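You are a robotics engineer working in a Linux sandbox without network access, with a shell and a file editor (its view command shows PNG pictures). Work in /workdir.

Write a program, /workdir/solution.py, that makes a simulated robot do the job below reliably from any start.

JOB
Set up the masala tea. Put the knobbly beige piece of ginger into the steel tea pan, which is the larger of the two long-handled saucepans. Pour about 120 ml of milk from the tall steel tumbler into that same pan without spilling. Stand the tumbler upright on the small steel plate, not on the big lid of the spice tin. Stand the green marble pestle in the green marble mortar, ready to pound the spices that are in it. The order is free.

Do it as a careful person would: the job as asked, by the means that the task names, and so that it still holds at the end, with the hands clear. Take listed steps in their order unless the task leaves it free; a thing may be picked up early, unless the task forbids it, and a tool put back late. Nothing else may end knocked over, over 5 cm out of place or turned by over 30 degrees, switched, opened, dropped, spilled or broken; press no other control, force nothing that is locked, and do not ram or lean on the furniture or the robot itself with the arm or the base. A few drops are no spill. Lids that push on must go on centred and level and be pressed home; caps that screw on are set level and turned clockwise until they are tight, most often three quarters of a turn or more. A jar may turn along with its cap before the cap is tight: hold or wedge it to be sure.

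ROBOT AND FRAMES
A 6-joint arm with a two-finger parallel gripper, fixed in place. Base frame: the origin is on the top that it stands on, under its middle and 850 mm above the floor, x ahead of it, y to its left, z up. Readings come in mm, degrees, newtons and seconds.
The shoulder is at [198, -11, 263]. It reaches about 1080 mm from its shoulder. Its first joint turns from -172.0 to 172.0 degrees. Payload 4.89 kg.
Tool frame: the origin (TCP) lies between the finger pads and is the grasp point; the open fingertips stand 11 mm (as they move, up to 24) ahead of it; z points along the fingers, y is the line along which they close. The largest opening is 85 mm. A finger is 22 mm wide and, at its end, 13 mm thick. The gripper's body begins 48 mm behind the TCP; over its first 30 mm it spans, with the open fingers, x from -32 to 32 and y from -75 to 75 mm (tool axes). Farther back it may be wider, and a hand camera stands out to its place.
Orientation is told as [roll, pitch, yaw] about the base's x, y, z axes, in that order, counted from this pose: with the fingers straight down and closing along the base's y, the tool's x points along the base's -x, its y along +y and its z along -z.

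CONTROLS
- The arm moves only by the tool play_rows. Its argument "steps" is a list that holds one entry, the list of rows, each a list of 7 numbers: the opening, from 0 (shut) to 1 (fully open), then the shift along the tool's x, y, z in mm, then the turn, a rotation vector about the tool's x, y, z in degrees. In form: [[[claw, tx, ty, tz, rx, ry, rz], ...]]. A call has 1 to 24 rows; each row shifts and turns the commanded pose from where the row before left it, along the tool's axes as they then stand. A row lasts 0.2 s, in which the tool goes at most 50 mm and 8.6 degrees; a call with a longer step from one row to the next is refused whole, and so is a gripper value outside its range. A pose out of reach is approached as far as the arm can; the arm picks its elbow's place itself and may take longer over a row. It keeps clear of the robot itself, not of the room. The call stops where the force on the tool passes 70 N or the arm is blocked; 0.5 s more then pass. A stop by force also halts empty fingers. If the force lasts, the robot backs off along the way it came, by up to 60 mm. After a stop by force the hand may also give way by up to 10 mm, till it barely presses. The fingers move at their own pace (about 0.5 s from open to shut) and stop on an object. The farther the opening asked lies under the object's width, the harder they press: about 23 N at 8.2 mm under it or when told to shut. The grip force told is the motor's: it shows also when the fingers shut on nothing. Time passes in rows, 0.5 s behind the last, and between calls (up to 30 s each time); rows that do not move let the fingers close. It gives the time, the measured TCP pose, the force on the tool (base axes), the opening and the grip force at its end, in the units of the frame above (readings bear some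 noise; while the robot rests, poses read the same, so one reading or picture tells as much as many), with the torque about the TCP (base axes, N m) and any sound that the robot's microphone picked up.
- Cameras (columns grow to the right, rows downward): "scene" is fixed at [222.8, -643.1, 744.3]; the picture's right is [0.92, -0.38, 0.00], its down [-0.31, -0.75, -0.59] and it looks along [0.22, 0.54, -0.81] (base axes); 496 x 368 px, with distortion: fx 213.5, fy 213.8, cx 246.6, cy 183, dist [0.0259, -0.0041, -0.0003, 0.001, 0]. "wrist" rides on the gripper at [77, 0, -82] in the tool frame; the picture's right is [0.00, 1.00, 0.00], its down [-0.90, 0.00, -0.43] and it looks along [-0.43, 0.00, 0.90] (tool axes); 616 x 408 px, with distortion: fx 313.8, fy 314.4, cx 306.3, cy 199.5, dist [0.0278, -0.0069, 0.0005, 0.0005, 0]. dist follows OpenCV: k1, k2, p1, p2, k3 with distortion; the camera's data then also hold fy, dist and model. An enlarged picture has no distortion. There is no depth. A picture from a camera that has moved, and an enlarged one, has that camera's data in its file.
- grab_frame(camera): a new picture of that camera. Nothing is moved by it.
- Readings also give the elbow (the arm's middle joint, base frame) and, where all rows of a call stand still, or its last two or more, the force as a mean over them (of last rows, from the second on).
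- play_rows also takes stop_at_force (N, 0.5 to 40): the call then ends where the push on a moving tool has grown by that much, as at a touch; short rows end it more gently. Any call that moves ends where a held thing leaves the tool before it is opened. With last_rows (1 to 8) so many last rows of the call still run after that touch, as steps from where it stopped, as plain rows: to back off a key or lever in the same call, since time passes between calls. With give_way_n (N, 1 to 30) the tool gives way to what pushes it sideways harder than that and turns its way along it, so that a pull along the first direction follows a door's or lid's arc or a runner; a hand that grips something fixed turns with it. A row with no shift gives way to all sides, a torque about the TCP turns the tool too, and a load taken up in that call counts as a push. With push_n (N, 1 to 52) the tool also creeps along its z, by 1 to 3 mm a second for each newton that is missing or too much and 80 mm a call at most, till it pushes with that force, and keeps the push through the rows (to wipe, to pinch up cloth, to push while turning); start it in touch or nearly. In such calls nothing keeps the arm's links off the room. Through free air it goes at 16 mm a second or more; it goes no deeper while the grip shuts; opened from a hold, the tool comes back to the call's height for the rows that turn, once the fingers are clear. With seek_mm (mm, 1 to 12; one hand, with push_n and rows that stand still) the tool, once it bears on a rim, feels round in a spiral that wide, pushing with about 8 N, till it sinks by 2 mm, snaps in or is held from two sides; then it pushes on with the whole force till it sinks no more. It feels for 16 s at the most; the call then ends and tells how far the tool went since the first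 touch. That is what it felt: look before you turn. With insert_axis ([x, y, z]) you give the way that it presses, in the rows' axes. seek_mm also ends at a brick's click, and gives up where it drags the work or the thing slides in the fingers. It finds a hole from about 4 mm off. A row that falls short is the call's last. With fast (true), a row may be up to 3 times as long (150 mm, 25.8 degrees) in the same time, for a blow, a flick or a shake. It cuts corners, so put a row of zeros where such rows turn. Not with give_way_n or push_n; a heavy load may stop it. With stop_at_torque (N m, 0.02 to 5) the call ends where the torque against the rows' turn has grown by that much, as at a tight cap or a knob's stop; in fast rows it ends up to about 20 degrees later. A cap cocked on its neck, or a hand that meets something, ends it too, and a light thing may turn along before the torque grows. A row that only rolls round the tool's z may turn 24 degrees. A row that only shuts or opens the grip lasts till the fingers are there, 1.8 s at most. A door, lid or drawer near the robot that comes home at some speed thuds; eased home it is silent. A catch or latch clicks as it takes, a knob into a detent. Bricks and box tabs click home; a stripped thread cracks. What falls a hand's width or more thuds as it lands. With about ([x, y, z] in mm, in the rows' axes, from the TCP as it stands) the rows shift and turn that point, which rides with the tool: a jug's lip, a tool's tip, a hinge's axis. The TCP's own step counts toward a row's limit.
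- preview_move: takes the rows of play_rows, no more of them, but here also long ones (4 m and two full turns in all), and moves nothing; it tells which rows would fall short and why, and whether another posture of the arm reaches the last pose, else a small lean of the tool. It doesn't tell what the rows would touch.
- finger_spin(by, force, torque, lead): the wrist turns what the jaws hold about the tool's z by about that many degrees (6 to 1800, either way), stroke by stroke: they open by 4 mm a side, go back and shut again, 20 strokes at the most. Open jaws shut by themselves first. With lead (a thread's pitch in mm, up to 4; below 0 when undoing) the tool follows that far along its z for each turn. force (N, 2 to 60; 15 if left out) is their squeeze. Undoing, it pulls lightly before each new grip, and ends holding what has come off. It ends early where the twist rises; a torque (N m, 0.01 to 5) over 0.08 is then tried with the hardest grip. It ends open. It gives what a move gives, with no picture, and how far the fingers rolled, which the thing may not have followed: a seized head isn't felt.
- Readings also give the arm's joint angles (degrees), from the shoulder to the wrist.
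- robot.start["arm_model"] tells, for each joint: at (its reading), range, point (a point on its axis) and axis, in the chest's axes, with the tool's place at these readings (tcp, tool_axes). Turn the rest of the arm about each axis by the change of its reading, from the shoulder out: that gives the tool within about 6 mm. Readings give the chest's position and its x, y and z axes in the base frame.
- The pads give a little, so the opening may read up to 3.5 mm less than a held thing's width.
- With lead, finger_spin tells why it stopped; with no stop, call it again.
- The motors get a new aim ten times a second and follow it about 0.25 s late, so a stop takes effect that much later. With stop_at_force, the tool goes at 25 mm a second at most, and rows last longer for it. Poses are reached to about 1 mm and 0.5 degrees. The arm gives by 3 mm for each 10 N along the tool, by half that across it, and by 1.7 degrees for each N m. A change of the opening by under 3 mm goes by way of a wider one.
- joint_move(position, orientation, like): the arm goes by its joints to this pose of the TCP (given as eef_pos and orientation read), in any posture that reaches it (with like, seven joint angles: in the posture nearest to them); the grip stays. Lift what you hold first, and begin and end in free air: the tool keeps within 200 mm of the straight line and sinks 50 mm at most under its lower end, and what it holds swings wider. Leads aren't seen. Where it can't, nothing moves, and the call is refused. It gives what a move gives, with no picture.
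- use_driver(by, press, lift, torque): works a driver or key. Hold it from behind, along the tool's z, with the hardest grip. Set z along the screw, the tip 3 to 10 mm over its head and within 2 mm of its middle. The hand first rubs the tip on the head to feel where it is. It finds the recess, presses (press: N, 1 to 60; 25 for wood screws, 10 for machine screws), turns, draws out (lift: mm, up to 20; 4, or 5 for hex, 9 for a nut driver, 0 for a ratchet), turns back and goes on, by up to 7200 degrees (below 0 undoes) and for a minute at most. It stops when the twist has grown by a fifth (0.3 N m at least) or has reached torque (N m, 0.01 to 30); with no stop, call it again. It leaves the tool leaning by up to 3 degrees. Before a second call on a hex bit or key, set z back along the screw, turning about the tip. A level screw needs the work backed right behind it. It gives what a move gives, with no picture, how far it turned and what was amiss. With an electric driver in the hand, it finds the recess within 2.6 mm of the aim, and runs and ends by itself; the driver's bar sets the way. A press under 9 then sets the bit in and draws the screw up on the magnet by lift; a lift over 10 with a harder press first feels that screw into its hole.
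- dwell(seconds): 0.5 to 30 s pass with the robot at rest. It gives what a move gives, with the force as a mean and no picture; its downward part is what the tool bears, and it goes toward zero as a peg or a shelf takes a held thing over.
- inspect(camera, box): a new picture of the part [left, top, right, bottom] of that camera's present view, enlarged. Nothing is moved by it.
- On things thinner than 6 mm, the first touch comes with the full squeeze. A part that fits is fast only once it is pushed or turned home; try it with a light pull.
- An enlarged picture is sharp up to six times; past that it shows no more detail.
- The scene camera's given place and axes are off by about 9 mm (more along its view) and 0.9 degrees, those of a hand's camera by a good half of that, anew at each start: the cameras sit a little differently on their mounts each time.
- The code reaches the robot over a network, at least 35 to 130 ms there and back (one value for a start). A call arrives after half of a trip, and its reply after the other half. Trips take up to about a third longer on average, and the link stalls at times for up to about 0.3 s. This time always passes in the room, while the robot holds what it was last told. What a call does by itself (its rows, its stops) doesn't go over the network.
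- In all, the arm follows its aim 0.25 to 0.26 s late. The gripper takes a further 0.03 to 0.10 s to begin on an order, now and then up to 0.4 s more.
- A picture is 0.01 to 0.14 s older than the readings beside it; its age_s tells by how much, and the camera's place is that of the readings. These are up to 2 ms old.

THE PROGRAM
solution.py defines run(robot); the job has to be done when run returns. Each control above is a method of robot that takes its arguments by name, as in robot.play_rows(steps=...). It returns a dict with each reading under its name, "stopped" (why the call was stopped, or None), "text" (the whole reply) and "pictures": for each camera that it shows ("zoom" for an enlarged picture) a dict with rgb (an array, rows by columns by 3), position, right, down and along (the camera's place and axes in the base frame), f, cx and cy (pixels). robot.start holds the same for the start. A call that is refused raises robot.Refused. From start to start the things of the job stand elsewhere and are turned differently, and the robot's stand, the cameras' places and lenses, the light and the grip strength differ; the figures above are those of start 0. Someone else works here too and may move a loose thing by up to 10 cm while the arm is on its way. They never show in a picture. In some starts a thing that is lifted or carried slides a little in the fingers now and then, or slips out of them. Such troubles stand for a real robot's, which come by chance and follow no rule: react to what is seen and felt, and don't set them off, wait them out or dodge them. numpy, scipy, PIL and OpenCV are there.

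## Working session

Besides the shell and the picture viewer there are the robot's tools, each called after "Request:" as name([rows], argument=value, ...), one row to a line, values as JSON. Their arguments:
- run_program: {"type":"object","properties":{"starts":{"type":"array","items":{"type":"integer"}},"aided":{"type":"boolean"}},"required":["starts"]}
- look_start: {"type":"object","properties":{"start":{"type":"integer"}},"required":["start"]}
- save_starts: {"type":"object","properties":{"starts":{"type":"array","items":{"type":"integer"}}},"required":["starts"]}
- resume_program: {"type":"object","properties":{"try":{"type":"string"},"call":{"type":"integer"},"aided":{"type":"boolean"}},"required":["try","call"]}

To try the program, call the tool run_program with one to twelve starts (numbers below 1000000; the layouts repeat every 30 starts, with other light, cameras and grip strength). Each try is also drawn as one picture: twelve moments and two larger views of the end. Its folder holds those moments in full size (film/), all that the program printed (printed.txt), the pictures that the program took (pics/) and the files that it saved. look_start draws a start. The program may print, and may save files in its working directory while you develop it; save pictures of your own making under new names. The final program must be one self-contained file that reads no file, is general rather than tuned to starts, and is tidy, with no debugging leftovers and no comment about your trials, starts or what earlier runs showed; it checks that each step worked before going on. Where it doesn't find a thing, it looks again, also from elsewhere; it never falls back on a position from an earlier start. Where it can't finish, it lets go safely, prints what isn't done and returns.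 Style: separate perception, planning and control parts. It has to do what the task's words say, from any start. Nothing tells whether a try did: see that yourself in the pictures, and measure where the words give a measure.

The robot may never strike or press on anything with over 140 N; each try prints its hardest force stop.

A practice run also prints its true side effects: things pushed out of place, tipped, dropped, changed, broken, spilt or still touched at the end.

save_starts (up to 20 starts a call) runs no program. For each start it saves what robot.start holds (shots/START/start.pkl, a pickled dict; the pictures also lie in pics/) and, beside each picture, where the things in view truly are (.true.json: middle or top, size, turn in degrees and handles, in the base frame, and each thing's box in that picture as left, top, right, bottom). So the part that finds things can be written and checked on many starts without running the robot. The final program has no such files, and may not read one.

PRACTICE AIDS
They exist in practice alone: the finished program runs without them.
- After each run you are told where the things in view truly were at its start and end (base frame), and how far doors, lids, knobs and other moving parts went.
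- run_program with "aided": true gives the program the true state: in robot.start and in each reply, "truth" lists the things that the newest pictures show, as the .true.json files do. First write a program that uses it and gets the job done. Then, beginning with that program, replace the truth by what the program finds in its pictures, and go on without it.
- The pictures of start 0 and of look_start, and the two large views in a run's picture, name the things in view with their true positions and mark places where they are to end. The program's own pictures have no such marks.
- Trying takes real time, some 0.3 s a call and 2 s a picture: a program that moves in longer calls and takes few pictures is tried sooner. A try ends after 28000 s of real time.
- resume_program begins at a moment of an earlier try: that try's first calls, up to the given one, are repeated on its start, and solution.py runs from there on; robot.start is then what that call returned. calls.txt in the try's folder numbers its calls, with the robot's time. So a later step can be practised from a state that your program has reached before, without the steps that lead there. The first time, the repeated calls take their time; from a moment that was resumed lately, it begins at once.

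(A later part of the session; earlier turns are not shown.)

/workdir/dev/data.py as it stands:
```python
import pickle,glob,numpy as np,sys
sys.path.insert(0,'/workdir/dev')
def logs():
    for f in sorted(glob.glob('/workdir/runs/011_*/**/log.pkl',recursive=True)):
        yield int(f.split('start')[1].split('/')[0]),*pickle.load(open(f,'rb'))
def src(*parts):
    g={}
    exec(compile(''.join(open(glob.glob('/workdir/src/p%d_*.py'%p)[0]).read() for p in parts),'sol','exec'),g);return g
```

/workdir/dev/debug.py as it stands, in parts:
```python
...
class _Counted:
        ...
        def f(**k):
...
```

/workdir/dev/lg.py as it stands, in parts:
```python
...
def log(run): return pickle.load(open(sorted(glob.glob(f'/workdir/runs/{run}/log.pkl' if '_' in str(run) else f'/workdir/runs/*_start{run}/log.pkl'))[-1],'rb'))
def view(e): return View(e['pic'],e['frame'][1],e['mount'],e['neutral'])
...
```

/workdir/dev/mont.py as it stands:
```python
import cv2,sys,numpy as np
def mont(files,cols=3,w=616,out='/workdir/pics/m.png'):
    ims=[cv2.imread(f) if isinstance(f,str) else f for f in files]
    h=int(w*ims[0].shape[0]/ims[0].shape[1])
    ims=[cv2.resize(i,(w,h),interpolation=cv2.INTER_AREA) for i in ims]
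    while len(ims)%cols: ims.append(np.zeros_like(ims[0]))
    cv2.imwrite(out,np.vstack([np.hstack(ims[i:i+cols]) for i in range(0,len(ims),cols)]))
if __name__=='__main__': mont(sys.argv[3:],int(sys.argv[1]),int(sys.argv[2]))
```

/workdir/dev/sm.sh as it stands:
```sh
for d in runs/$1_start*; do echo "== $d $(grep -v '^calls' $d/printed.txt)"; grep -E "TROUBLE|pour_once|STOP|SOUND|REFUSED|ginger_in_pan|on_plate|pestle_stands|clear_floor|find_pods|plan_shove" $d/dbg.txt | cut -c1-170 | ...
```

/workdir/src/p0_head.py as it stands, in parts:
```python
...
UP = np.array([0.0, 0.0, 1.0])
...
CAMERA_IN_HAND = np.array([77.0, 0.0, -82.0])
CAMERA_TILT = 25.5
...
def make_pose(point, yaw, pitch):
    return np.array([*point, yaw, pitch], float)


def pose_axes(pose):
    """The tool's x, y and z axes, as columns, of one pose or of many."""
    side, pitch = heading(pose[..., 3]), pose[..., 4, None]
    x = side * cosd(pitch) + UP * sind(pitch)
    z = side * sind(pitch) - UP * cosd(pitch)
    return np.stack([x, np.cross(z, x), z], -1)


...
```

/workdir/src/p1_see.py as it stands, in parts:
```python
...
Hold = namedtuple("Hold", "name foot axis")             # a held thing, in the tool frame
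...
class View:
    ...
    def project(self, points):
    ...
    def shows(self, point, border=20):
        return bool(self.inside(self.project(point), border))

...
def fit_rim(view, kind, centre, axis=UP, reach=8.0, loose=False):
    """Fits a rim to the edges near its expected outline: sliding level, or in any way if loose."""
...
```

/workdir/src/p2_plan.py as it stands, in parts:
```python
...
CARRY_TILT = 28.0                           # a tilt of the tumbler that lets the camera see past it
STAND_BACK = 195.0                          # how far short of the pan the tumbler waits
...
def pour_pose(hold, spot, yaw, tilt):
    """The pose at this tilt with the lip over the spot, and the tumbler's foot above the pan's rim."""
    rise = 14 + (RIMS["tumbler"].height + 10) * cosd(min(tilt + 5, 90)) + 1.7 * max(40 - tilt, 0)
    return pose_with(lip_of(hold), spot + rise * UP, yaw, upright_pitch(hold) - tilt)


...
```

Request:
run_program(starts=[420,421,422,423,424,425,426,427,428,429,430,431])

```text
start 420: the program ran to its end; ended at 1673 s after 456 calls; force stops 0; side effects: none; picture: runs/038_start420/film.png
truly, at the start (base frame, mm): ginger piece middle [545.0, -735.0, 7.0], turned 23.0 degrees; steel tea pan middle [772.0, -461.0, 176.0], turned 135.0 degrees; tall steel tumbler middle [355.0, -353.0, 53.0], turned -27.0 degrees; small steel plate middle [325.0, -155.0, 7.0], turned -30.0 degrees; marble pestle middle [459.0, -600.0, 15.0], turned -24.0 degrees; marble mortar middle [403.0, -486.0, 27.0], turned -44.0 degrees
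truly, at the end (base frame, mm): steel tea pan middle [772.0, -461.0, 176.0], turned 135.0 degrees; tall steel tumbler middle [325.0, -162.0, 57.0], turned 62.0 degrees; small steel plate middle [325.0, -155.0, 7.0], turned -30.0 degrees; marble pestle middle [404.0, -488.0, 68.0], turned 145.0 degrees; marble mortar middle [403.0, -486.0, 27.0], turned -44.0 degrees; clove middle [383.0, -499.0, 22.0], turned -44.0 degrees; clove middle [424.0, -499.0, 22.0], turned 133.0 degrees; clove middle [380.0, -481.0, 22.0], turned 80.0 degrees; clove middle [390.0, -475.0, 20.0], turned 110.0 degrees; left burner knob middle [692.0, -628.0, 56.0], turned to 0.0 degrees (shut 0.0, open 165.0); small steel cup middle [481.0, -276.0, 15.0], turned -45.0 degrees
truly, parts that move: left burner knob turns from 0 (shut) to 165 (open) degrees: 0 at the start, 0 to 0 on the way, 0 at the end; right burner knob turns from 0 (shut) to 165 (open) degrees: 0 at the start, 0 to 0 on the way, 0 at the end; left pantry cupboard door turns from 0 (shut) to 108 (open) degrees: 0 at the start, 0 to 0 on the way, 0 at the end
calls 456 pics 77 cpu 112 t 1673.2

start 421: the program ran to its end; ended at 1011 s after 385 calls; force stops 0; side effects: none; picture: runs/038_start421/film.png
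truly, at the start (base frame, mm): ginger piece middle [615.0, -776.0, 7.0], turned -55.0 degrees; steel tea pan middle [772.0, -461.0, 176.0], turned 135.0 degrees; tall steel tumbler middle [374.0, -342.0, 53.0], turned -118.0 degrees; small steel plate middle [417.0, -154.0, 7.0], turned -178.0 degrees; marble pestle middle [364.0, -537.0, 15.0], turned 163.0 degrees; marble mortar middle [474.0, -442.0, 27.0], turned -31.0 degrees
truly, at the end (base frame, mm): steel tea pan middle [772.0, -461.0, 176.0], turned 135.0 degrees; tall steel tumbler middle [414.0, -158.0, 57.0], turned -86.0 degrees; small steel plate middle [417.0, -154.0, 7.0], turned -178.0 degrees; marble pestle middle [468.0, -449.0, 68.0], turned 164.0 degrees; marble mortar middle [474.0, -442.0, 27.0], turned -31.0 degrees; clove middle [449.0, -446.0, 22.0], turned 92.0 degrees; clove middle [450.0, -437.0, 22.0], turned 114.0 degrees; clove middle [457.0, -433.0, 20.0], turned 150.0 degrees; small steel cup middle [481.0, -276.0, 15.0], turned -45.0 degrees; left pan support middle [830.0, -515.0, 103.0], turned -47.0 degrees
truly, parts that move: left burner knob turns from 0 (shut) to 165 (open) degrees: 0 at the start, 0 to 0 on the way, 0 at the end; right burner knob turns from 0 (shut) to 165 (open) degrees: 0 at the start, 0 to 0 on the way, 0 at the end; left pantry cupboard door turns from 0 (shut) to 108 (open) degrees: 0 at the start, 0 to 0 on the way, 0 at the end; right crockery cupboard door turns from 0 (shut) to 108 (open) degrees: 0 at the start, 0 to 0 on the way, 0 at the end
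calls 385 pics 61 cpu 74 t 1011.2

start 422: the program ran to its end; ended at 798 s after 329 calls; force stops 0; side effects: none; picture: runs/038_start422/film.png
truly, at the start (base frame, mm): ginger piece middle [492.0, -609.0, 7.0], turned -59.0 degrees; steel tea pan middle [772.0, -461.0, 176.0], turned 135.0 degrees; tall steel tumbler middle [207.0, -289.0, 53.0], turned -143.0 degrees; small steel plate middle [443.0, -141.0, 7.0], turned -139.0 degrees; marble pestle middle [513.0, -456.0, 15.0], turned -125.0 degrees; marble mortar middle [438.0, -382.0, 27.0], turned 141.0 degrees
truly, at the end (base frame, mm): tall steel tumbler middle [442.0, -134.0, 57.0], turned 165.0 degrees; small steel plate middle [443.0, -141.0, 7.0], turned -139.0 degrees; marble pestle middle [438.0, -378.0, 68.0], turned 145.0 degrees; marble mortar middle [438.0, -382.0, 27.0], turned 141.0 degrees; clove middle [453.0, -390.0, 20.0], turned -66.0 degrees; cardamom pod middle [447.0, -397.0, 20.0], turned -18.0 degrees; clove middle [455.0, -384.0, 20.0], turned -76.0 degrees; cardamom pod middle [426.0, -397.0, 21.0], turned 101.0 degrees; rice grain middle [548.0, -393.0, 1.0], turned 171.0 degrees; clove middle [413.0, -383.0, 22.0], turned -69.0 degrees; small steel cup middle [481.0, -276.0, 15.0], turned -45.0 degrees; peppercorn middle [473.0, -277.0, 6.0], turned 64.0 degrees; peppercorn middle [482.0, -270.0, 6.0], turned -16.0 degrees; peppercorn middle [485.0, -263.0, 6.0], turned -41.0 degrees; peppercorn middle [475.0, -264.0, 6.0], turned 113.0 degrees; left burner knob middle [692.0, -628.0, 56.0], turned to 0.0 degrees (shut 0.0, open 165.0)
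truly, parts that move: left burner knob turns from 0 (shut) to 165 (open) degrees: 0 at the start, 0 to 0 on the way, 0 at the end; right burner knob turns from 0 (shut) to 165 (open) degrees: 0 at the start, 0 to 0 on the way, 0 at the end; left pantry cupboard door turns from 0 (shut) to 108 (open) degrees: 0 at the start, 0 to 0 on the way, 0 at the end
calls 329 pics 54 cpu 86 t 798.2

start 423: the program ran to its end; ended at 1441 s after 436 calls; force stops 0; side effects: none; picture: runs/038_start423/film.png
truly, at the start (base frame, mm): ginger piece middle [638.0, -692.0, 7.0], turned 7.0 degrees; steel tea pan middle [772.0, -461.0, 176.0], turned 135.0 degrees; tall steel tumbler middle [323.0, -256.0, 53.0], turned 129.0 degrees; small steel plate middle [295.0, -90.0, 7.0], turned 60.0 degrees; marble pestle middle [562.0, -513.0, 15.0], turned -89.0 degrees; marble mortar middle [497.0, -493.0, 27.0], turned -45.0 degrees; small steel cup middle [481.0, -276.0, 15.0], turned -45.0 degrees
truly, at the end (base frame, mm): steel tea pan middle [772.0, -461.0, 176.0], turned 135.0 degrees; tall steel tumbler middle [296.0, -96.0, 57.0], turned 165.0 degrees; small steel plate middle [295.0, -90.0, 7.0], turned 60.0 degrees; marble pestle middle [497.0, -496.0, 68.0], turned -32.0 degrees; marble mortar middle [497.0, -493.0, 27.0], turned -45.0 degrees; cardamom pod middle [494.0, -471.0, 23.0], turned 164.0 degrees; small steel cup middle [481.0, -276.0, 15.0], turned -45.0 degrees; left burner knob middle [692.0, -628.0, 56.0], turned to 0.0 degrees (shut 0.0, open 165.0)
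truly, parts that move: left burner knob turns from 0 (shut) to 165 (open) degrees: 0 at the start, 0 to 0 on the way, 0 at the end; right burner knob turns from 0 (shut) to 165 (open) degrees: 0 at the start, 0 to 0 on the way, 0 at the end
calls 436 pics 67 cpu 92 t 1440.8

start 424: the program ran to its end; ended at 714 s after 280 calls; force stops 0; side effects: none; picture: runs/038_start424/film.png
truly, at the start (base frame, mm): ginger piece middle [598.0, -48.0, 7.0], turned 108.0 degrees; steel tea pan middle [872.0, 220.0, 176.0], turned 180.0 degrees; tall steel tumbler middle [366.0, 12.0, 53.0], turned -38.0 degrees; small steel plate middle [260.0, 202.0, 7.0], turned 100.0 degrees; marble pestle middle [760.0, 35.0, 15.0], turned -44.0 degrees; marble mortar middle [725.0, -111.0, 27.0], turned -83.0 degrees
truly, at the end (base frame, mm): tall steel tumbler middle [262.0, 198.0, 57.0], turned 2.0 degrees; small steel plate middle [260.0, 202.0, 7.0], turned 100.0 degrees; marble pestle middle [720.0, -114.0, 68.0], turned 123.0 degrees; marble mortar middle [725.0, -111.0, 27.0], turned -83.0 degrees; clove middle [736.0, -135.0, 23.0], turned 86.0 degrees; clove middle [698.0, -115.0, 24.0], turned -7.0 degrees; cardamom pod middle [732.0, -97.0, 20.0], turned -139.0 degrees; left burner knob middle [933.0, 45.0, 56.0], turned to 0.0 degrees (shut 0.0, open 165.0); small steel cup middle [535.0, 145.0, 15.0], turned 0.0 degrees
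truly, parts that move: left burner knob turns from 0 (shut) to 165 (open) degrees: 0 at the start, 0 to 0 on the way, 0 at the end; right burner knob turns from 0 (shut) to 165 (open) degrees: 0 at the start, 0 to 0 on the way, 0 at the end; right crockery cupboard door turns from 0 (shut) to 108 (open) degrees: 0 at the start, 0 to 0 on the way, 0 at the end
calls 280 pics 42 cpu 80 t 714.0

start 425: the program ran to its end; ended at 736 s after 289 calls; force stops 0; side effects: none; picture: runs/038_start425/film.png
truly, at the start (base frame, mm): ginger piece middle [680.0, -769.0, 7.0], turned 54.0 degrees; steel tea pan middle [772.0, -461.0, 176.0], turned 135.0 degrees; tall steel tumbler middle [180.0, -290.0, 53.0], turned -136.0 degrees; small steel plate middle [409.0, -185.0, 7.0], turned 135.0 degrees; marble pestle middle [441.0, -576.0, 15.0], turned 154.0 degrees; marble mortar middle [516.0, -458.0, 27.0], turned 40.0 degrees; cardamom cup middle [540.0, -68.0, 23.0], turned -45.0 degrees; cardamom pod middle [529.0, -78.0, 11.0], turned -44.0 degrees; cardamom pod middle [537.0, -72.0, 11.0], turned 130.0 degrees; cloves cup middle [604.0, -85.0, 23.0], turned -45.0 degrees; cardamom pod middle [542.0, -65.0, 11.0], turned -41.0 degrees; cardamom pod middle [551.0, -58.0, 11.0], turned 133.0 degrees; cumin cup middle [523.0, -4.0, 23.0], turned -45.0 degrees; black pepper cup middle [587.0, -21.0, 23.0], turned -45.0 degrees; round spice tin middle [587.0, -21.0, 29.0], turned -45.0 degrees
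truly, at the end (base frame, mm): steel tea pan middle [772.0, -461.0, 176.0], turned 135.0 degrees; tall steel tumbler middle [406.0, -185.0, 57.0], turned 171.0 degrees; small steel plate middle [409.0, -185.0, 7.0], turned 135.0 degrees; marble pestle middle [522.0, -456.0, 68.0], turned 21.0 degrees; marble mortar middle [516.0, -458.0, 27.0], turned 40.0 degrees; clove middle [521.0, -432.0, 22.0], turned -164.0 degrees; small steel cup middle [481.0, -276.0, 15.0], turned -45.0 degrees; left burner knob middle [692.0, -628.0, 56.0], turned to 0.0 degrees (shut 0.0, open 165.0); left pan support middle [830.0, -514.0, 103.0], turned -47.0 degrees
truly, parts that move: left burner knob turns from 0 (shut) to 165 (open) degrees: 0 at the start, 0 to 0 on the way, 0 at the end; right burner knob turns from 0 (shut) to 165 (open) degrees: 0 at the start, 0 to 0 on the way, 0 at the end
calls 289 pics 43 cpu 82 t 736.0

start 426: the program ran to its end; ended at 792 s after 314 calls; force stops 0; side effects: none; picture: runs/038_start426/film.png
truly, at the start (base frame, mm): ginger piece middle [663.0, 61.0, 7.0], turned 22.0 degrees; steel tea pan middle [872.0, 220.0, 176.0], turned 180.0 degrees; tall steel tumbler middle [350.0, -55.0, 53.0], turned 116.0 degrees; small steel plate middle [360.0, 122.0, 7.0], turned 138.0 degrees; marble pestle middle [760.0, 35.0, 15.0], turned -44.0 degrees; marble mortar middle [688.0, -99.0, 27.0], turned -59.0 degrees
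truly, at the end (base frame, mm): steel tea pan middle [872.0, 220.0, 176.0], turned -180.0 degrees; tall steel tumbler middle [362.0, 116.0, 57.0], turned 105.0 degrees; small steel plate middle [360.0, 122.0, 7.0], turned 138.0 degrees; marble pestle middle [687.0, -106.0, 68.0], turned 139.0 degrees; marble mortar middle [688.0, -99.0, 27.0], turned -59.0 degrees; cardamom pod middle [693.0, -86.0, 20.0], turned -113.0 degrees; cardamom pod middle [683.0, -83.0, 20.0], turned 145.0 degrees; clove middle [672.0, -85.0, 21.0], turned 91.0 degrees; clove middle [667.0, -90.0, 22.0], turned 64.0 degrees; clove middle [661.0, -99.0, 23.0], turned 95.0 degrees; left burner knob middle [933.0, 45.0, 56.0], turned to 0.0 degrees (shut 0.0, open 165.0); small steel cup middle [535.0, 145.0, 15.0], turned 0.0 degrees; left pan support middle [951.0, 223.0, 103.0], turned -2.0 degrees; gas stove middle [1094.0, 209.0, 56.0], turned -2.0 degrees
truly, parts that move: left burner knob turns from 0 (shut) to 165 (open) degrees: 0 at the start, 0 to 0 on the way, 0 at the end; right burner knob turns from 0 (shut) to 165 (open) degrees: 0 at the start, 0 to 0 on the way, 0 at the end
calls 314 pics 45 cpu 88 t 791.6

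start 427: the program ran to its end; ended at 888 s after 372 calls; force stops 0; side effects: none; picture: runs/038_start427/film.png
truly, at the start (base frame, mm): ginger piece middle [463.0, -644.0, 7.0], turned 80.0 degrees; steel tea pan middle [772.0, -461.0, 176.0], turned 135.0 degrees; tall steel tumbler middle [366.0, -345.0, 53.0], turned -179.0 degrees; small steel plate middle [306.0, -118.0, 7.0], turned 178.0 degrees; marble pestle middle [562.0, -513.0, 15.0], turned -89.0 degrees; marble mortar middle [497.0, -493.0, 27.0], turned -45.0 degrees
truly, at the end (base frame, mm): steel tea pan middle [772.0, -461.0, 176.0], turned 135.0 degrees; tall steel tumbler middle [309.0, -122.0, 57.0], turned -136.0 degrees; small steel plate middle [306.0, -118.0, 7.0], turned 178.0 degrees; marble pestle middle [498.0, -497.0, 68.0], turned -19.0 degrees; marble mortar middle [497.0, -493.0, 27.0], turned -45.0 degrees; small steel cup middle [481.0, -276.0, 15.0], turned -45.0 degrees; left burner knob middle [692.0, -628.0, 56.0], turned to 0.0 degrees (shut 0.0, open 165.0)
truly, parts that move: left burner knob turns from 0 (shut) to 165 (open) degrees: 0 at the start, 0 to 0 on the way, 0 at the end; right burner knob turns from 0 (shut) to 165 (open) degrees: 0 at the start, 0 to 0 on the way, 0 at the end; left pantry cupboard door turns from 0 (shut) to 108 (open) degrees: 0 at the start, 0 to 0 on the way, 0 at the end
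calls 372 pics 56 cpu 96 t 888.0

start 428: the program ran to its end; ended at 790 s after 297 calls; force stops 0; side effects: none; picture: runs/038_start428/film.png
truly, at the start (base frame, mm): ginger piece middle [476.0, -651.0, 7.0], turned -71.0 degrees; steel tea pan middle [772.0, -461.0, 176.0], turned 135.0 degrees; tall steel tumbler middle [356.0, -363.0, 53.0], turned 58.0 degrees; small steel plate middle [405.0, -118.0, 7.0], turned 138.0 degrees; marble pestle middle [562.0, -513.0, 15.0], turned -89.0 degrees; marble mortar middle [497.0, -493.0, 27.0], turned -45.0 degrees
truly, at the end (base frame, mm): steel tea pan middle [772.0, -461.0, 176.0], turned 135.0 degrees; tall steel tumbler middle [404.0, -120.0, 57.0], turned 88.0 degrees; small steel plate middle [405.0, -118.0, 7.0], turned 138.0 degrees; marble pestle middle [488.0, -491.0, 68.0], turned 132.0 degrees; marble mortar middle [497.0, -493.0, 27.0], turned -45.0 degrees; small steel cup middle [481.0, -276.0, 15.0], turned -45.0 degrees; left burner knob middle [692.0, -628.0, 56.0], turned to 0.0 degrees (shut 0.0, open 165.0)
truly, parts that move: left burner knob turns from 0 (shut) to 165 (open) degrees: 0 at the start, 0 to 0 on the way, 0 at the end; right burner knob turns from 0 (shut) to 165 (open) degrees: 0 at the start, 0 to 0 on the way, 0 at the end; left pantry cupboard door turns from 0 (shut) to 108 (open) degrees: 0 at the start, 0 to 0 on the way, 0 at the end
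calls 297 pics 45 cpu 125 t 790.0

start 429: the program ran to its end; ended at 667 s after 248 calls; force stops 0; side effects: none; picture: runs/038_start429/film.png
truly, at the start (base frame, mm): ginger piece middle [469.0, -398.0, 7.0], turned 176.0 degrees; steel tea pan middle [737.0, -425.0, 176.0], turned 135.0 degrees; tall steel tumbler middle [262.0, -318.0, 53.0], turned -160.0 degrees; small steel plate middle [343.0, -104.0, 7.0], turned 62.0 degrees; marble pestle middle [463.0, -574.0, 15.0], turned -70.0 degrees; marble mortar middle [380.0, -447.0, 27.0], turned -45.0 degrees
truly, at the end (base frame, mm): steel tea pan middle [737.0, -425.0, 176.0], turned 135.0 degrees; tall steel tumbler middle [339.0, -105.0, 57.0], turned -149.0 degrees; small steel plate middle [343.0, -104.0, 7.0], turned 62.0 degrees; marble pestle middle [378.0, -452.0, 68.0], turned 133.0 degrees; marble mortar middle [380.0, -447.0, 27.0], turned -45.0 degrees; clove middle [402.0, -456.0, 21.0], turned 95.0 degrees; cardamom pod middle [384.0, -433.0, 20.0], turned -89.0 degrees; clove middle [361.0, -465.0, 24.0], turned 24.0 degrees; peppercorn middle [448.0, -244.0, 6.0], turned -45.0 degrees; small steel cup middle [446.0, -240.0, 15.0], turned -45.0 degrees; peppercorn middle [437.0, -241.0, 6.0], turned 64.0 degrees; peppercorn middle [459.0, -235.0, 6.0], turned -88.0 degrees; peppercorn middle [446.0, -234.0, 6.0], turned -16.0 degrees; peppercorn middle [449.0, -227.0, 6.0], turned -41.0 degrees; peppercorn middle [440.0, -228.0, 6.0], turned 113.0 degrees; left pan support middle [795.0, -479.0, 103.0], turned -47.0 degrees
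truly, parts that move: left burner knob turns from 0 (shut) to 165 (open) degrees: 0 at the start, 0 to 0 on the way, 0 at the end; right burner knob turns from 0 (shut) to 165 (open) degrees: 0 at the start, 0 to 0 on the way, 0 at the end
calls 248 pics 39 cpu 58 t 666.6

start 430: the program ran to its end; ended at 722 s after 252 calls; force stops 0; side effects: none; picture: runs/038_start430/film.png
truly, at the start (base frame, mm): ginger piece middle [850.0, -45.0, 7.0], turned -152.0 degrees; steel tea pan middle [872.0, 220.0, 176.0], turned 180.0 degrees; tall steel tumbler middle [344.0, -70.0, 53.0], turned 113.0 degrees; small steel plate middle [239.0, 234.0, 7.0], turned 107.0 degrees; marble pestle middle [760.0, 35.0, 15.0], turned -44.0 degrees; marble mortar middle [640.0, -7.0, 27.0], turned -171.0 degrees; lid middle [11.0, 439.0, 775.0], turned 11.0 degrees
truly, at the end (base frame, mm): steel tea pan middle [872.0, 220.0, 176.0], turned -180.0 degrees; tall steel tumbler middle [240.0, 231.0, 57.0], turned 126.0 degrees; small steel plate middle [239.0, 234.0, 7.0], turned 107.0 degrees; marble pestle middle [638.0, -5.0, 68.0], turned 29.0 degrees; marble mortar middle [640.0, -7.0, 27.0], turned -171.0 degrees; cardamom pod middle [652.0, -19.0, 20.0], turned 163.0 degrees; cardamom pod middle [657.0, -10.0, 20.0], turned 35.0 degrees; clove middle [660.0, 5.0, 21.0], turned -25.0 degrees; clove middle [653.0, 15.0, 22.0], turned -9.0 degrees; clove middle [649.0, 19.0, 23.0], turned -8.0 degrees; rice grain middle [666.0, 109.0, 1.0], turned -144.0 degrees; small steel cup middle [535.0, 145.0, 15.0], turned 0.0 degrees; left pan support middle [951.0, 223.0, 103.0], turned -2.0 degrees
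truly, parts that move: left burner knob turns from 0 (shut) to 165 (open) degrees: 0 at the start, 0 to 0 on the way, 0 at the end; right burner knob turns from 0 (shut) to 165 (open) degrees: 0 at the start, 0 to 0 on the way, 0 at the end; left pantry cupboard door turns from 0 (shut) to 108 (open) degrees: 0 at the start, 0 to 0 on the way, 0 at the end
calls 252 pics 41 cpu 96 t 722.2

start 431: the program ran to its end; ended at 748 s after 288 calls; force stops 0; side effects: none; picture: runs/038_start431/film.png
truly, at the start (base frame, mm): ginger piece middle [360.0, -491.0, 7.0], turned -73.0 degrees; steel tea pan middle [772.0, -461.0, 176.0], turned 135.0 degrees; tall steel tumbler middle [269.0, -370.0, 53.0], turned 71.0 degrees; small steel plate middle [361.0, -116.0, 7.0], turned 3.0 degrees; marble pestle middle [426.0, -571.0, 15.0], turned -70.0 degrees; marble mortar middle [453.0, -459.0, 27.0], turned -45.0 degrees
truly, at the end (base frame, mm): steel tea pan middle [772.0, -461.0, 176.0], turned 135.0 degrees; tall steel tumbler middle [358.0, -121.0, 57.0], turned 59.0 degrees; small steel plate middle [361.0, -116.0, 7.0], turned 3.0 degrees; marble pestle middle [452.0, -463.0, 68.0], turned 2.0 degrees; marble mortar middle [453.0, -459.0, 27.0], turned -45.0 degrees; clove middle [435.0, -478.0, 24.0], turned 41.0 degrees; clove middle [434.0, -462.0, 20.0], turned 144.0 degrees; clove middle [426.0, -457.0, 23.0], turned 67.0 degrees; small steel cup middle [481.0, -276.0, 15.0], turned -45.0 degrees; left pan support middle [830.0, -514.0, 103.0], turned -47.0 degrees
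truly, parts that move: left burner knob turns from 0 (shut) to 165 (open) degrees: 0 at the start, 0 to 0 on the way, 0 at the end; right burner knob turns from 0 (shut) to 165 (open) degrees: 0 at the start, 0 to 0 on the way, 0 at the end; right crockery cupboard door turns from 0 (shut) to 108 (open) degrees: 0 at the start, 0 to 0 on the way, 0 at the end
calls 288 pics 45 cpu 95 t 747.8
```

```bash
cd /workdir; cp -r src src_v21; cat > dev/sm2.sh <<'E'
sh /workdir/dev/sm.sh $1 | sed -E 's/ginger_in_pan True/G/g; s/tumbler_on_plate True/T/g; s/pestle_stands True/P/g; s/clear_floor yaw [0-9-]+/cf/g; s/find_pods [-0-9]+\|//g; s/plan_shove ([a-z]*) [^|]*/shove/g; s/pour_once extra//g; s/(TROUBLE in [a-z_ ]+)[^|]*/\1/g' | cut -c1-900
E
sh dev/sm2.sh 038; for s in 420 423; do echo == $s; grep -E "find_held_tumbler|TROUBLE|take tumbler|stand_tumbler|pour_once|weigh" runs/038_start$s/dbg.txt | sed -E 's/^\[[0-9]*\] //; s/find_held_tumbler hold foot/FH/; s/take tumbler.*\] w/take w/; s/(TROUBLE in [a-z_ ]+).*/\1/; s/weigh ([-0-9.]+).*/W\1/; s/ +/ /g' | tr '\n' '|'; echo; done
```

```text
== runs/038_start420 
G|TROUBLE in arrive the pan is not where it was |TROUBLE in arrive the pan is not where it was | 0.0 poured 127 left 71|T|cf 19.62|cf 17.42|P|
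== runs/038_start421 
shove|shove|shove|G|TROUBLE in snap the tumbler has slid in the fingers |TROUBLE in pour_milk the tumbler has shifted in the fingers | 0.0 poured 125 left 74|T|cf 17.13|P|
== runs/038_start422 
G| 0.0 poured 118 left 84|TROUBLE in snap the tumbler has slid in the fingers |tumbler_on_plate False|T|cf 20.54|cf 17.16|P|
== runs/038_start423 
G|TROUBLE in snap the tumbler has slid in the fingers | 0.0 poured 87 left 115|TROUBLE in pour_once the tumbler has shifted in the fingers | 0.0 poured 118 left 82|T|shove|shove|cf 20.35|cf 17.28|P|
== runs/038_start424 
G| 0.0 poured 128 left 67|T|cf 19.22|cf 17.07|P|
== runs/038_start425 
shove|shove|shove|G| 0.0 poured 118 left 80|T|cf 19.83|cf 17.39|P|
== runs/038_start426 
G| 0.0 poured 126 left 74|T|cf 19.90|cf 20.88|cf 17.22|P|
== runs/038_start427 
G| 0.0 poured 118 left 82|TROUBLE in snap the tumbler has slid in the fingers |tumbler_on_plate False|T|shove|shove|cf 20.48|cf 17.40|P|
== runs/038_start428 
G| 0.0 poured 118 left 80|T|shove|shove|cf 19.00|cf 17.46|P|
== runs/038_start429 
G| 0.0 poured 121 left 81|T|cf 17.32|P|
== runs/038_start430 
G| 0.0 poured 123 left 75|T|cf 19.78|cf 17.30|P|
== runs/038_start431 
shove|shove|shove|G| 0.0 poured 122 left 79|T|cf 19.80|cf 17.60|P|
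== 420
W-1.5|take w70.4 hold foot[-50.8 -0.2 24.2] up70.0|FH[-50.8 -0. 24.8] up69.5 0.95 pic20 w70.4|W284.0|W280.6|FH[-51.6 -0. 24. ] up69.6 0.91 pic21 w70.4|FH[-51.7 -0. 23.2] up70.0 0.91 pic22 w70.4|W282.1|FH[-51.5 0. 24.6] up69.2 0.92 pic23 w70.4|FH[-51.4 -0. 24.3] up69.5 0.90 pic24 w70.4|W285.0|FH[-51.3 0. 24.7] up68.9 0.93 pic25 w70.4|FH[-51.2 -0. 24.8] up69.0 0.92 pic26 w70.4|W278.6|FH[-51.1 -0. 25.6] up68.4 0.95 pic27 w70.4|FH[-50.9 -0. 25.4] up68.7 0.95 pic28 w70.4|TROUBLE in arrive the pan is not where it was |FH[-50.5 -0. 26.7] up68.2 0.91 pic29 w70.4|stand_tumbler True|W4.0|take w70.3 hold foot[-51.3 -0.6 23.7] up70.0|FH[-50.9 0. 24.7] up69.6 0.95 pic37 w70.3|W283.0|W281.1|FH[-51.6 0. 23.9] up69.6 0.92 pic38 w70.3|FH[-51.9 0. 24. ] up70.0 0.89 pic39 w70.3|W281.1|FH[-51.7 0. 24.3] up69.3 0.90 pic40 w70.3|FH[-51.6 0. 24. ] up69.5 0.90 pic41 w70.3|W280.1|FH[-51.1 0. 25.2] up68.8 0.93 pic42 w70.3|FH[-51.2 -0. 24.5] up69.1 0.91 pic43 w70.3|W280.1|FH[-51. 0. 25.4] up68.4 0.92 pic44 w70.3|FH[-51.2 -0. 25. ] up68.6 0.93 pic45 w70.3|TROUBLE in arrive the pan is not where it was |FH[-50.7 -0. 26.3] up68.1 0.92 pic46 w70.3|stand_tumbler True|W2.0|take w69.0 hold foot[-54.2 0.1 15.2] up80.1|FH[-53.9 -0. 16.8] up78.8 0.89 pic54 w69.0|W283.5|W285.5|FH[-54.9 -0. 15.2] up79.1 0.96 pic55 w69.0|FH[-54.5 -0. 15.4] up79.0 0.98 pic56 w69.0|W155.4|pour_once extra 0.0 poured 127 left 71|FH[-54.2 -0. 17.7] up78.2 0.85 pic57 w69.0|FH[-54.1 -0. 17.2] up78.4 0.92 pic58 w69.0|stand_tumbler True|
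== 423
W-2.0|take w69.5 hold foot[-54.3 0.8 14.8] up79.9|FH[-54.2 0. 16.4] up78.9 0.83 pic20 w69.5|W287.0|W282.6|FH[-83.4 -0. 20.2] up80.2 0.90 pic21 w73.4|TROUBLE in snap the tumbler has slid in the fingers |FH[-83.6 0. 21.5] up79.8 0.92 pic22 w73.4|stand_tumbler True|W-0.5|take w69.3 hold foot[-54.2 0.6 15.2] up80.0|FH[-54.6 0. 16.7] up78.9 0.88 pic30 w69.3|W281.1|W284.0|FH[-54.5 -0. 16. ] up79.0 0.95 pic31 w69.3|FH[-54.6 -0. 16.2] up79.0 0.99 pic32 w69.3|W196.5|pour_once extra 0.0 poured 87 left 115|W196.5|FH[-52.3 -0. 23.8] up73.2 0.90 pic33 w68.3|TROUBLE in pour_once the tumbler has shifted in the fingers |FH[-52.7 -0. 23.9] up73.4 0.91 pic34 w68.3|stand_tumbler True|W3.0|take w68.6 hold foot[-54.9 1. 14.6] up79.8|FH[-54.8 0. 15.3] up78.8 0.80 pic42 w68.6|W196.9|W195.0|FH[-55.2 -0. 14.8] up79.1 0.93 pic43 w68.6|FH[-55. -0. 14.] up79.3 0.86 pic44 w68.6|W165.8|pour_once extra 0.0 poured 118 left 82|FH[-51. 0. 17.] up77.4 0.90 pic45 w67.5|FH[-51.3 0. 18.1] up77.1 0.86 pic46 w67.5|stand_tumbler True|
```

```bash
cd /workdir; grep -E "confirm pan" runs/038_start420/dbg.txt | cut -c1-100 | sed -n '4,9p'; python3 dev/lg.py 038_start420:21 22 55;  python3 -c "
import cv2;im=cv2.imread('pics/m.png');cv2.imwrite('pics/m.png',cv2.resize(im,None,fx=.75,fy=.75,interpolation=cv2.INTER_AREA))"; cat > /tmp/t.py <<'E'
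import sys;sys.path.insert(0,'/workdir/dev')
from lg import *
L=log('038_start420')
for i,n in((21,'pan'),(22,'pan'),(55,'pan')):
    e=L[i];v=view(e);c=e['things'][n][0];f=fit_rim(v,n,c);print(i,n,c,v.project(c),v.shows(c,8),f.centre,round(f.support,2))
E
python3 /tmp/t.py
```

```text
[122] confirm pan False [ 827.2 -515.2  209. ] az0 el90 pic21
[126] confirm pan True [ 826.7 -515.2  209. ] az0 el90 pic22
[132] confirm pan False [ 826.7 -515.2  209. ] az0 el90 pic23
[136] confirm pan True [ 826.4 -515.3  209. ] az0 el90 pic24
[142] confirm pan False [ 826.4 -515.3  209. ] az0 el90 pic25
[146] confirm pan True [ 826.6 -515.3  209. ] az0 el90 pic26
21 pan [ 827.2 -515.2  209. ] [307.7 -12.6] False [ 825.4 -515.   209. ] 0.61
22 pan [ 827.2 -515.2  209. ] [306.  46.] True [ 826.5 -515.3  209. ] 0.62
55 pan [ 827.  -515.2  209. ] [307.1  41.7] True [ 825.7 -514.4  209. ] 0.86
```

View /workdir/pics/m.png

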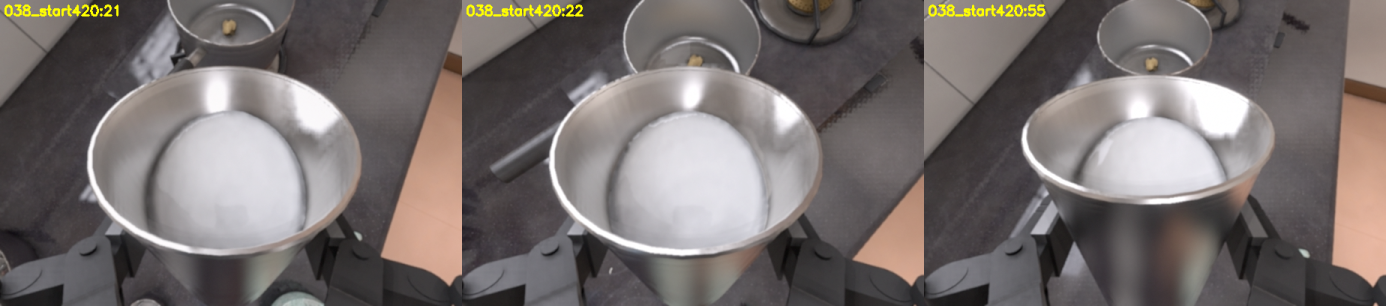

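```bash
cd /workdir; cat > /tmp/t.py <<'E'
import sys;sys.path.insert(0,'/workdir/dev')
from lg import *
for up in (80,75,70,66):
    p=make_pose([-5,0,0],0,up);ax=pose_axes(p);h=Hold('tumbler',ax.T@(np.array([0,0,-56.5])-p[:3]),ax.T@UP);o=[]
    for k in (0,.6,.8,1.):
        t=CARRY_TILT-k*(80-up);b=pour_pose(h,np.array([-STAND_BACK,0,0]),0.,t);A=pose_axes(b);eye=b[:3]+A@CAMERA_IN_HAND
        sl=np.degrees(np.arctan2(-eye[0],eye[2]));o.append(round(199.5-314*np.tan(np.radians(sl-(b[4]-CAMERA_TILT)))))
    print(up,o)
E
python3 /tmp/t.py; grep -h "take tumbler" runs/03[3-8]*/dbg.txt | sed -E 's/.*up([0-9]+).*/\1/' | sort | uniq -c
```

```text
80 [55, 55, 55, 55]
75 [29, 50, 57, 63]
70 [0, 45, 58, 71]
66 [-25, 40, 59, 77]
      3 70
     30 79
     26 80
```

```bash
cd /workdir; ls; wc -l src/*; grep -n "STAND_BACK\|def pour_spot\|def pour_options\|upright_pitch\|CARRY_TILT" src/*.py
```

```text
dev
pics
runs
shots
solution.py
src
src_v13
src_v17
src_v18
src_v19
src_v20
src_v21
start0
tab.py
  147 src/p0_head.py
  688 src/p1_see.py
  480 src/p2_plan.py
  129 src/p3_control.py
  517 src/p4_job.py
 1961 total
src/p2_plan.py:12:CARRY_TILT = 28.0                           # a tilt of the tumbler that lets the camera see past it
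src/p2_plan.py:13:STAND_BACK = 195.0                          # how far short of the pan the tumbler waits
src/p2_plan.py:283:        slants = [upright_pitch(hold) - CARRY_TILT + lift - CAMERA_TILT]
src/p2_plan.py:399:def upright_pitch(hold):
src/p2_plan.py:406:    return pose_with(hold.foot, foot, yaw, upright_pitch(hold))
src/p2_plan.py:461:    return pose_with(lip_of(hold), spot + rise * UP, yaw, upright_pitch(hold) - tilt)
src/p2_plan.py:464:def pour_options(hold, pan, tilt):
src/p2_plan.py:471:        back = pour_pose(hold, pan - STAND_BACK * heading(yaw), yaw, CARRY_TILT)
src/p2_plan.py:473:            pour = [pour_pose(hold, pan + ahead * heading(yaw), yaw, t) for t in np.linspace(CARRY_TILT, tilt, 4)]
src/p2_plan.py:478:def pour_spot(path, pan):
src/p2_plan.py:480:    return pan + at_height(path[3] - path[0], 0) - STAND_BACK * heading(path[0, 3])
src/p4_job.py:334:        swing = upright_pitch(self.hold) - self.taken_from[1][-1, 4]
src/p4_job.py:355:        self.tilt(spot, yaw, CARRY_TILT, brim - 12)
src/p4_job.py:363:        self.tilt(spot, yaw, tilts[-1], CARRY_TILT)
```

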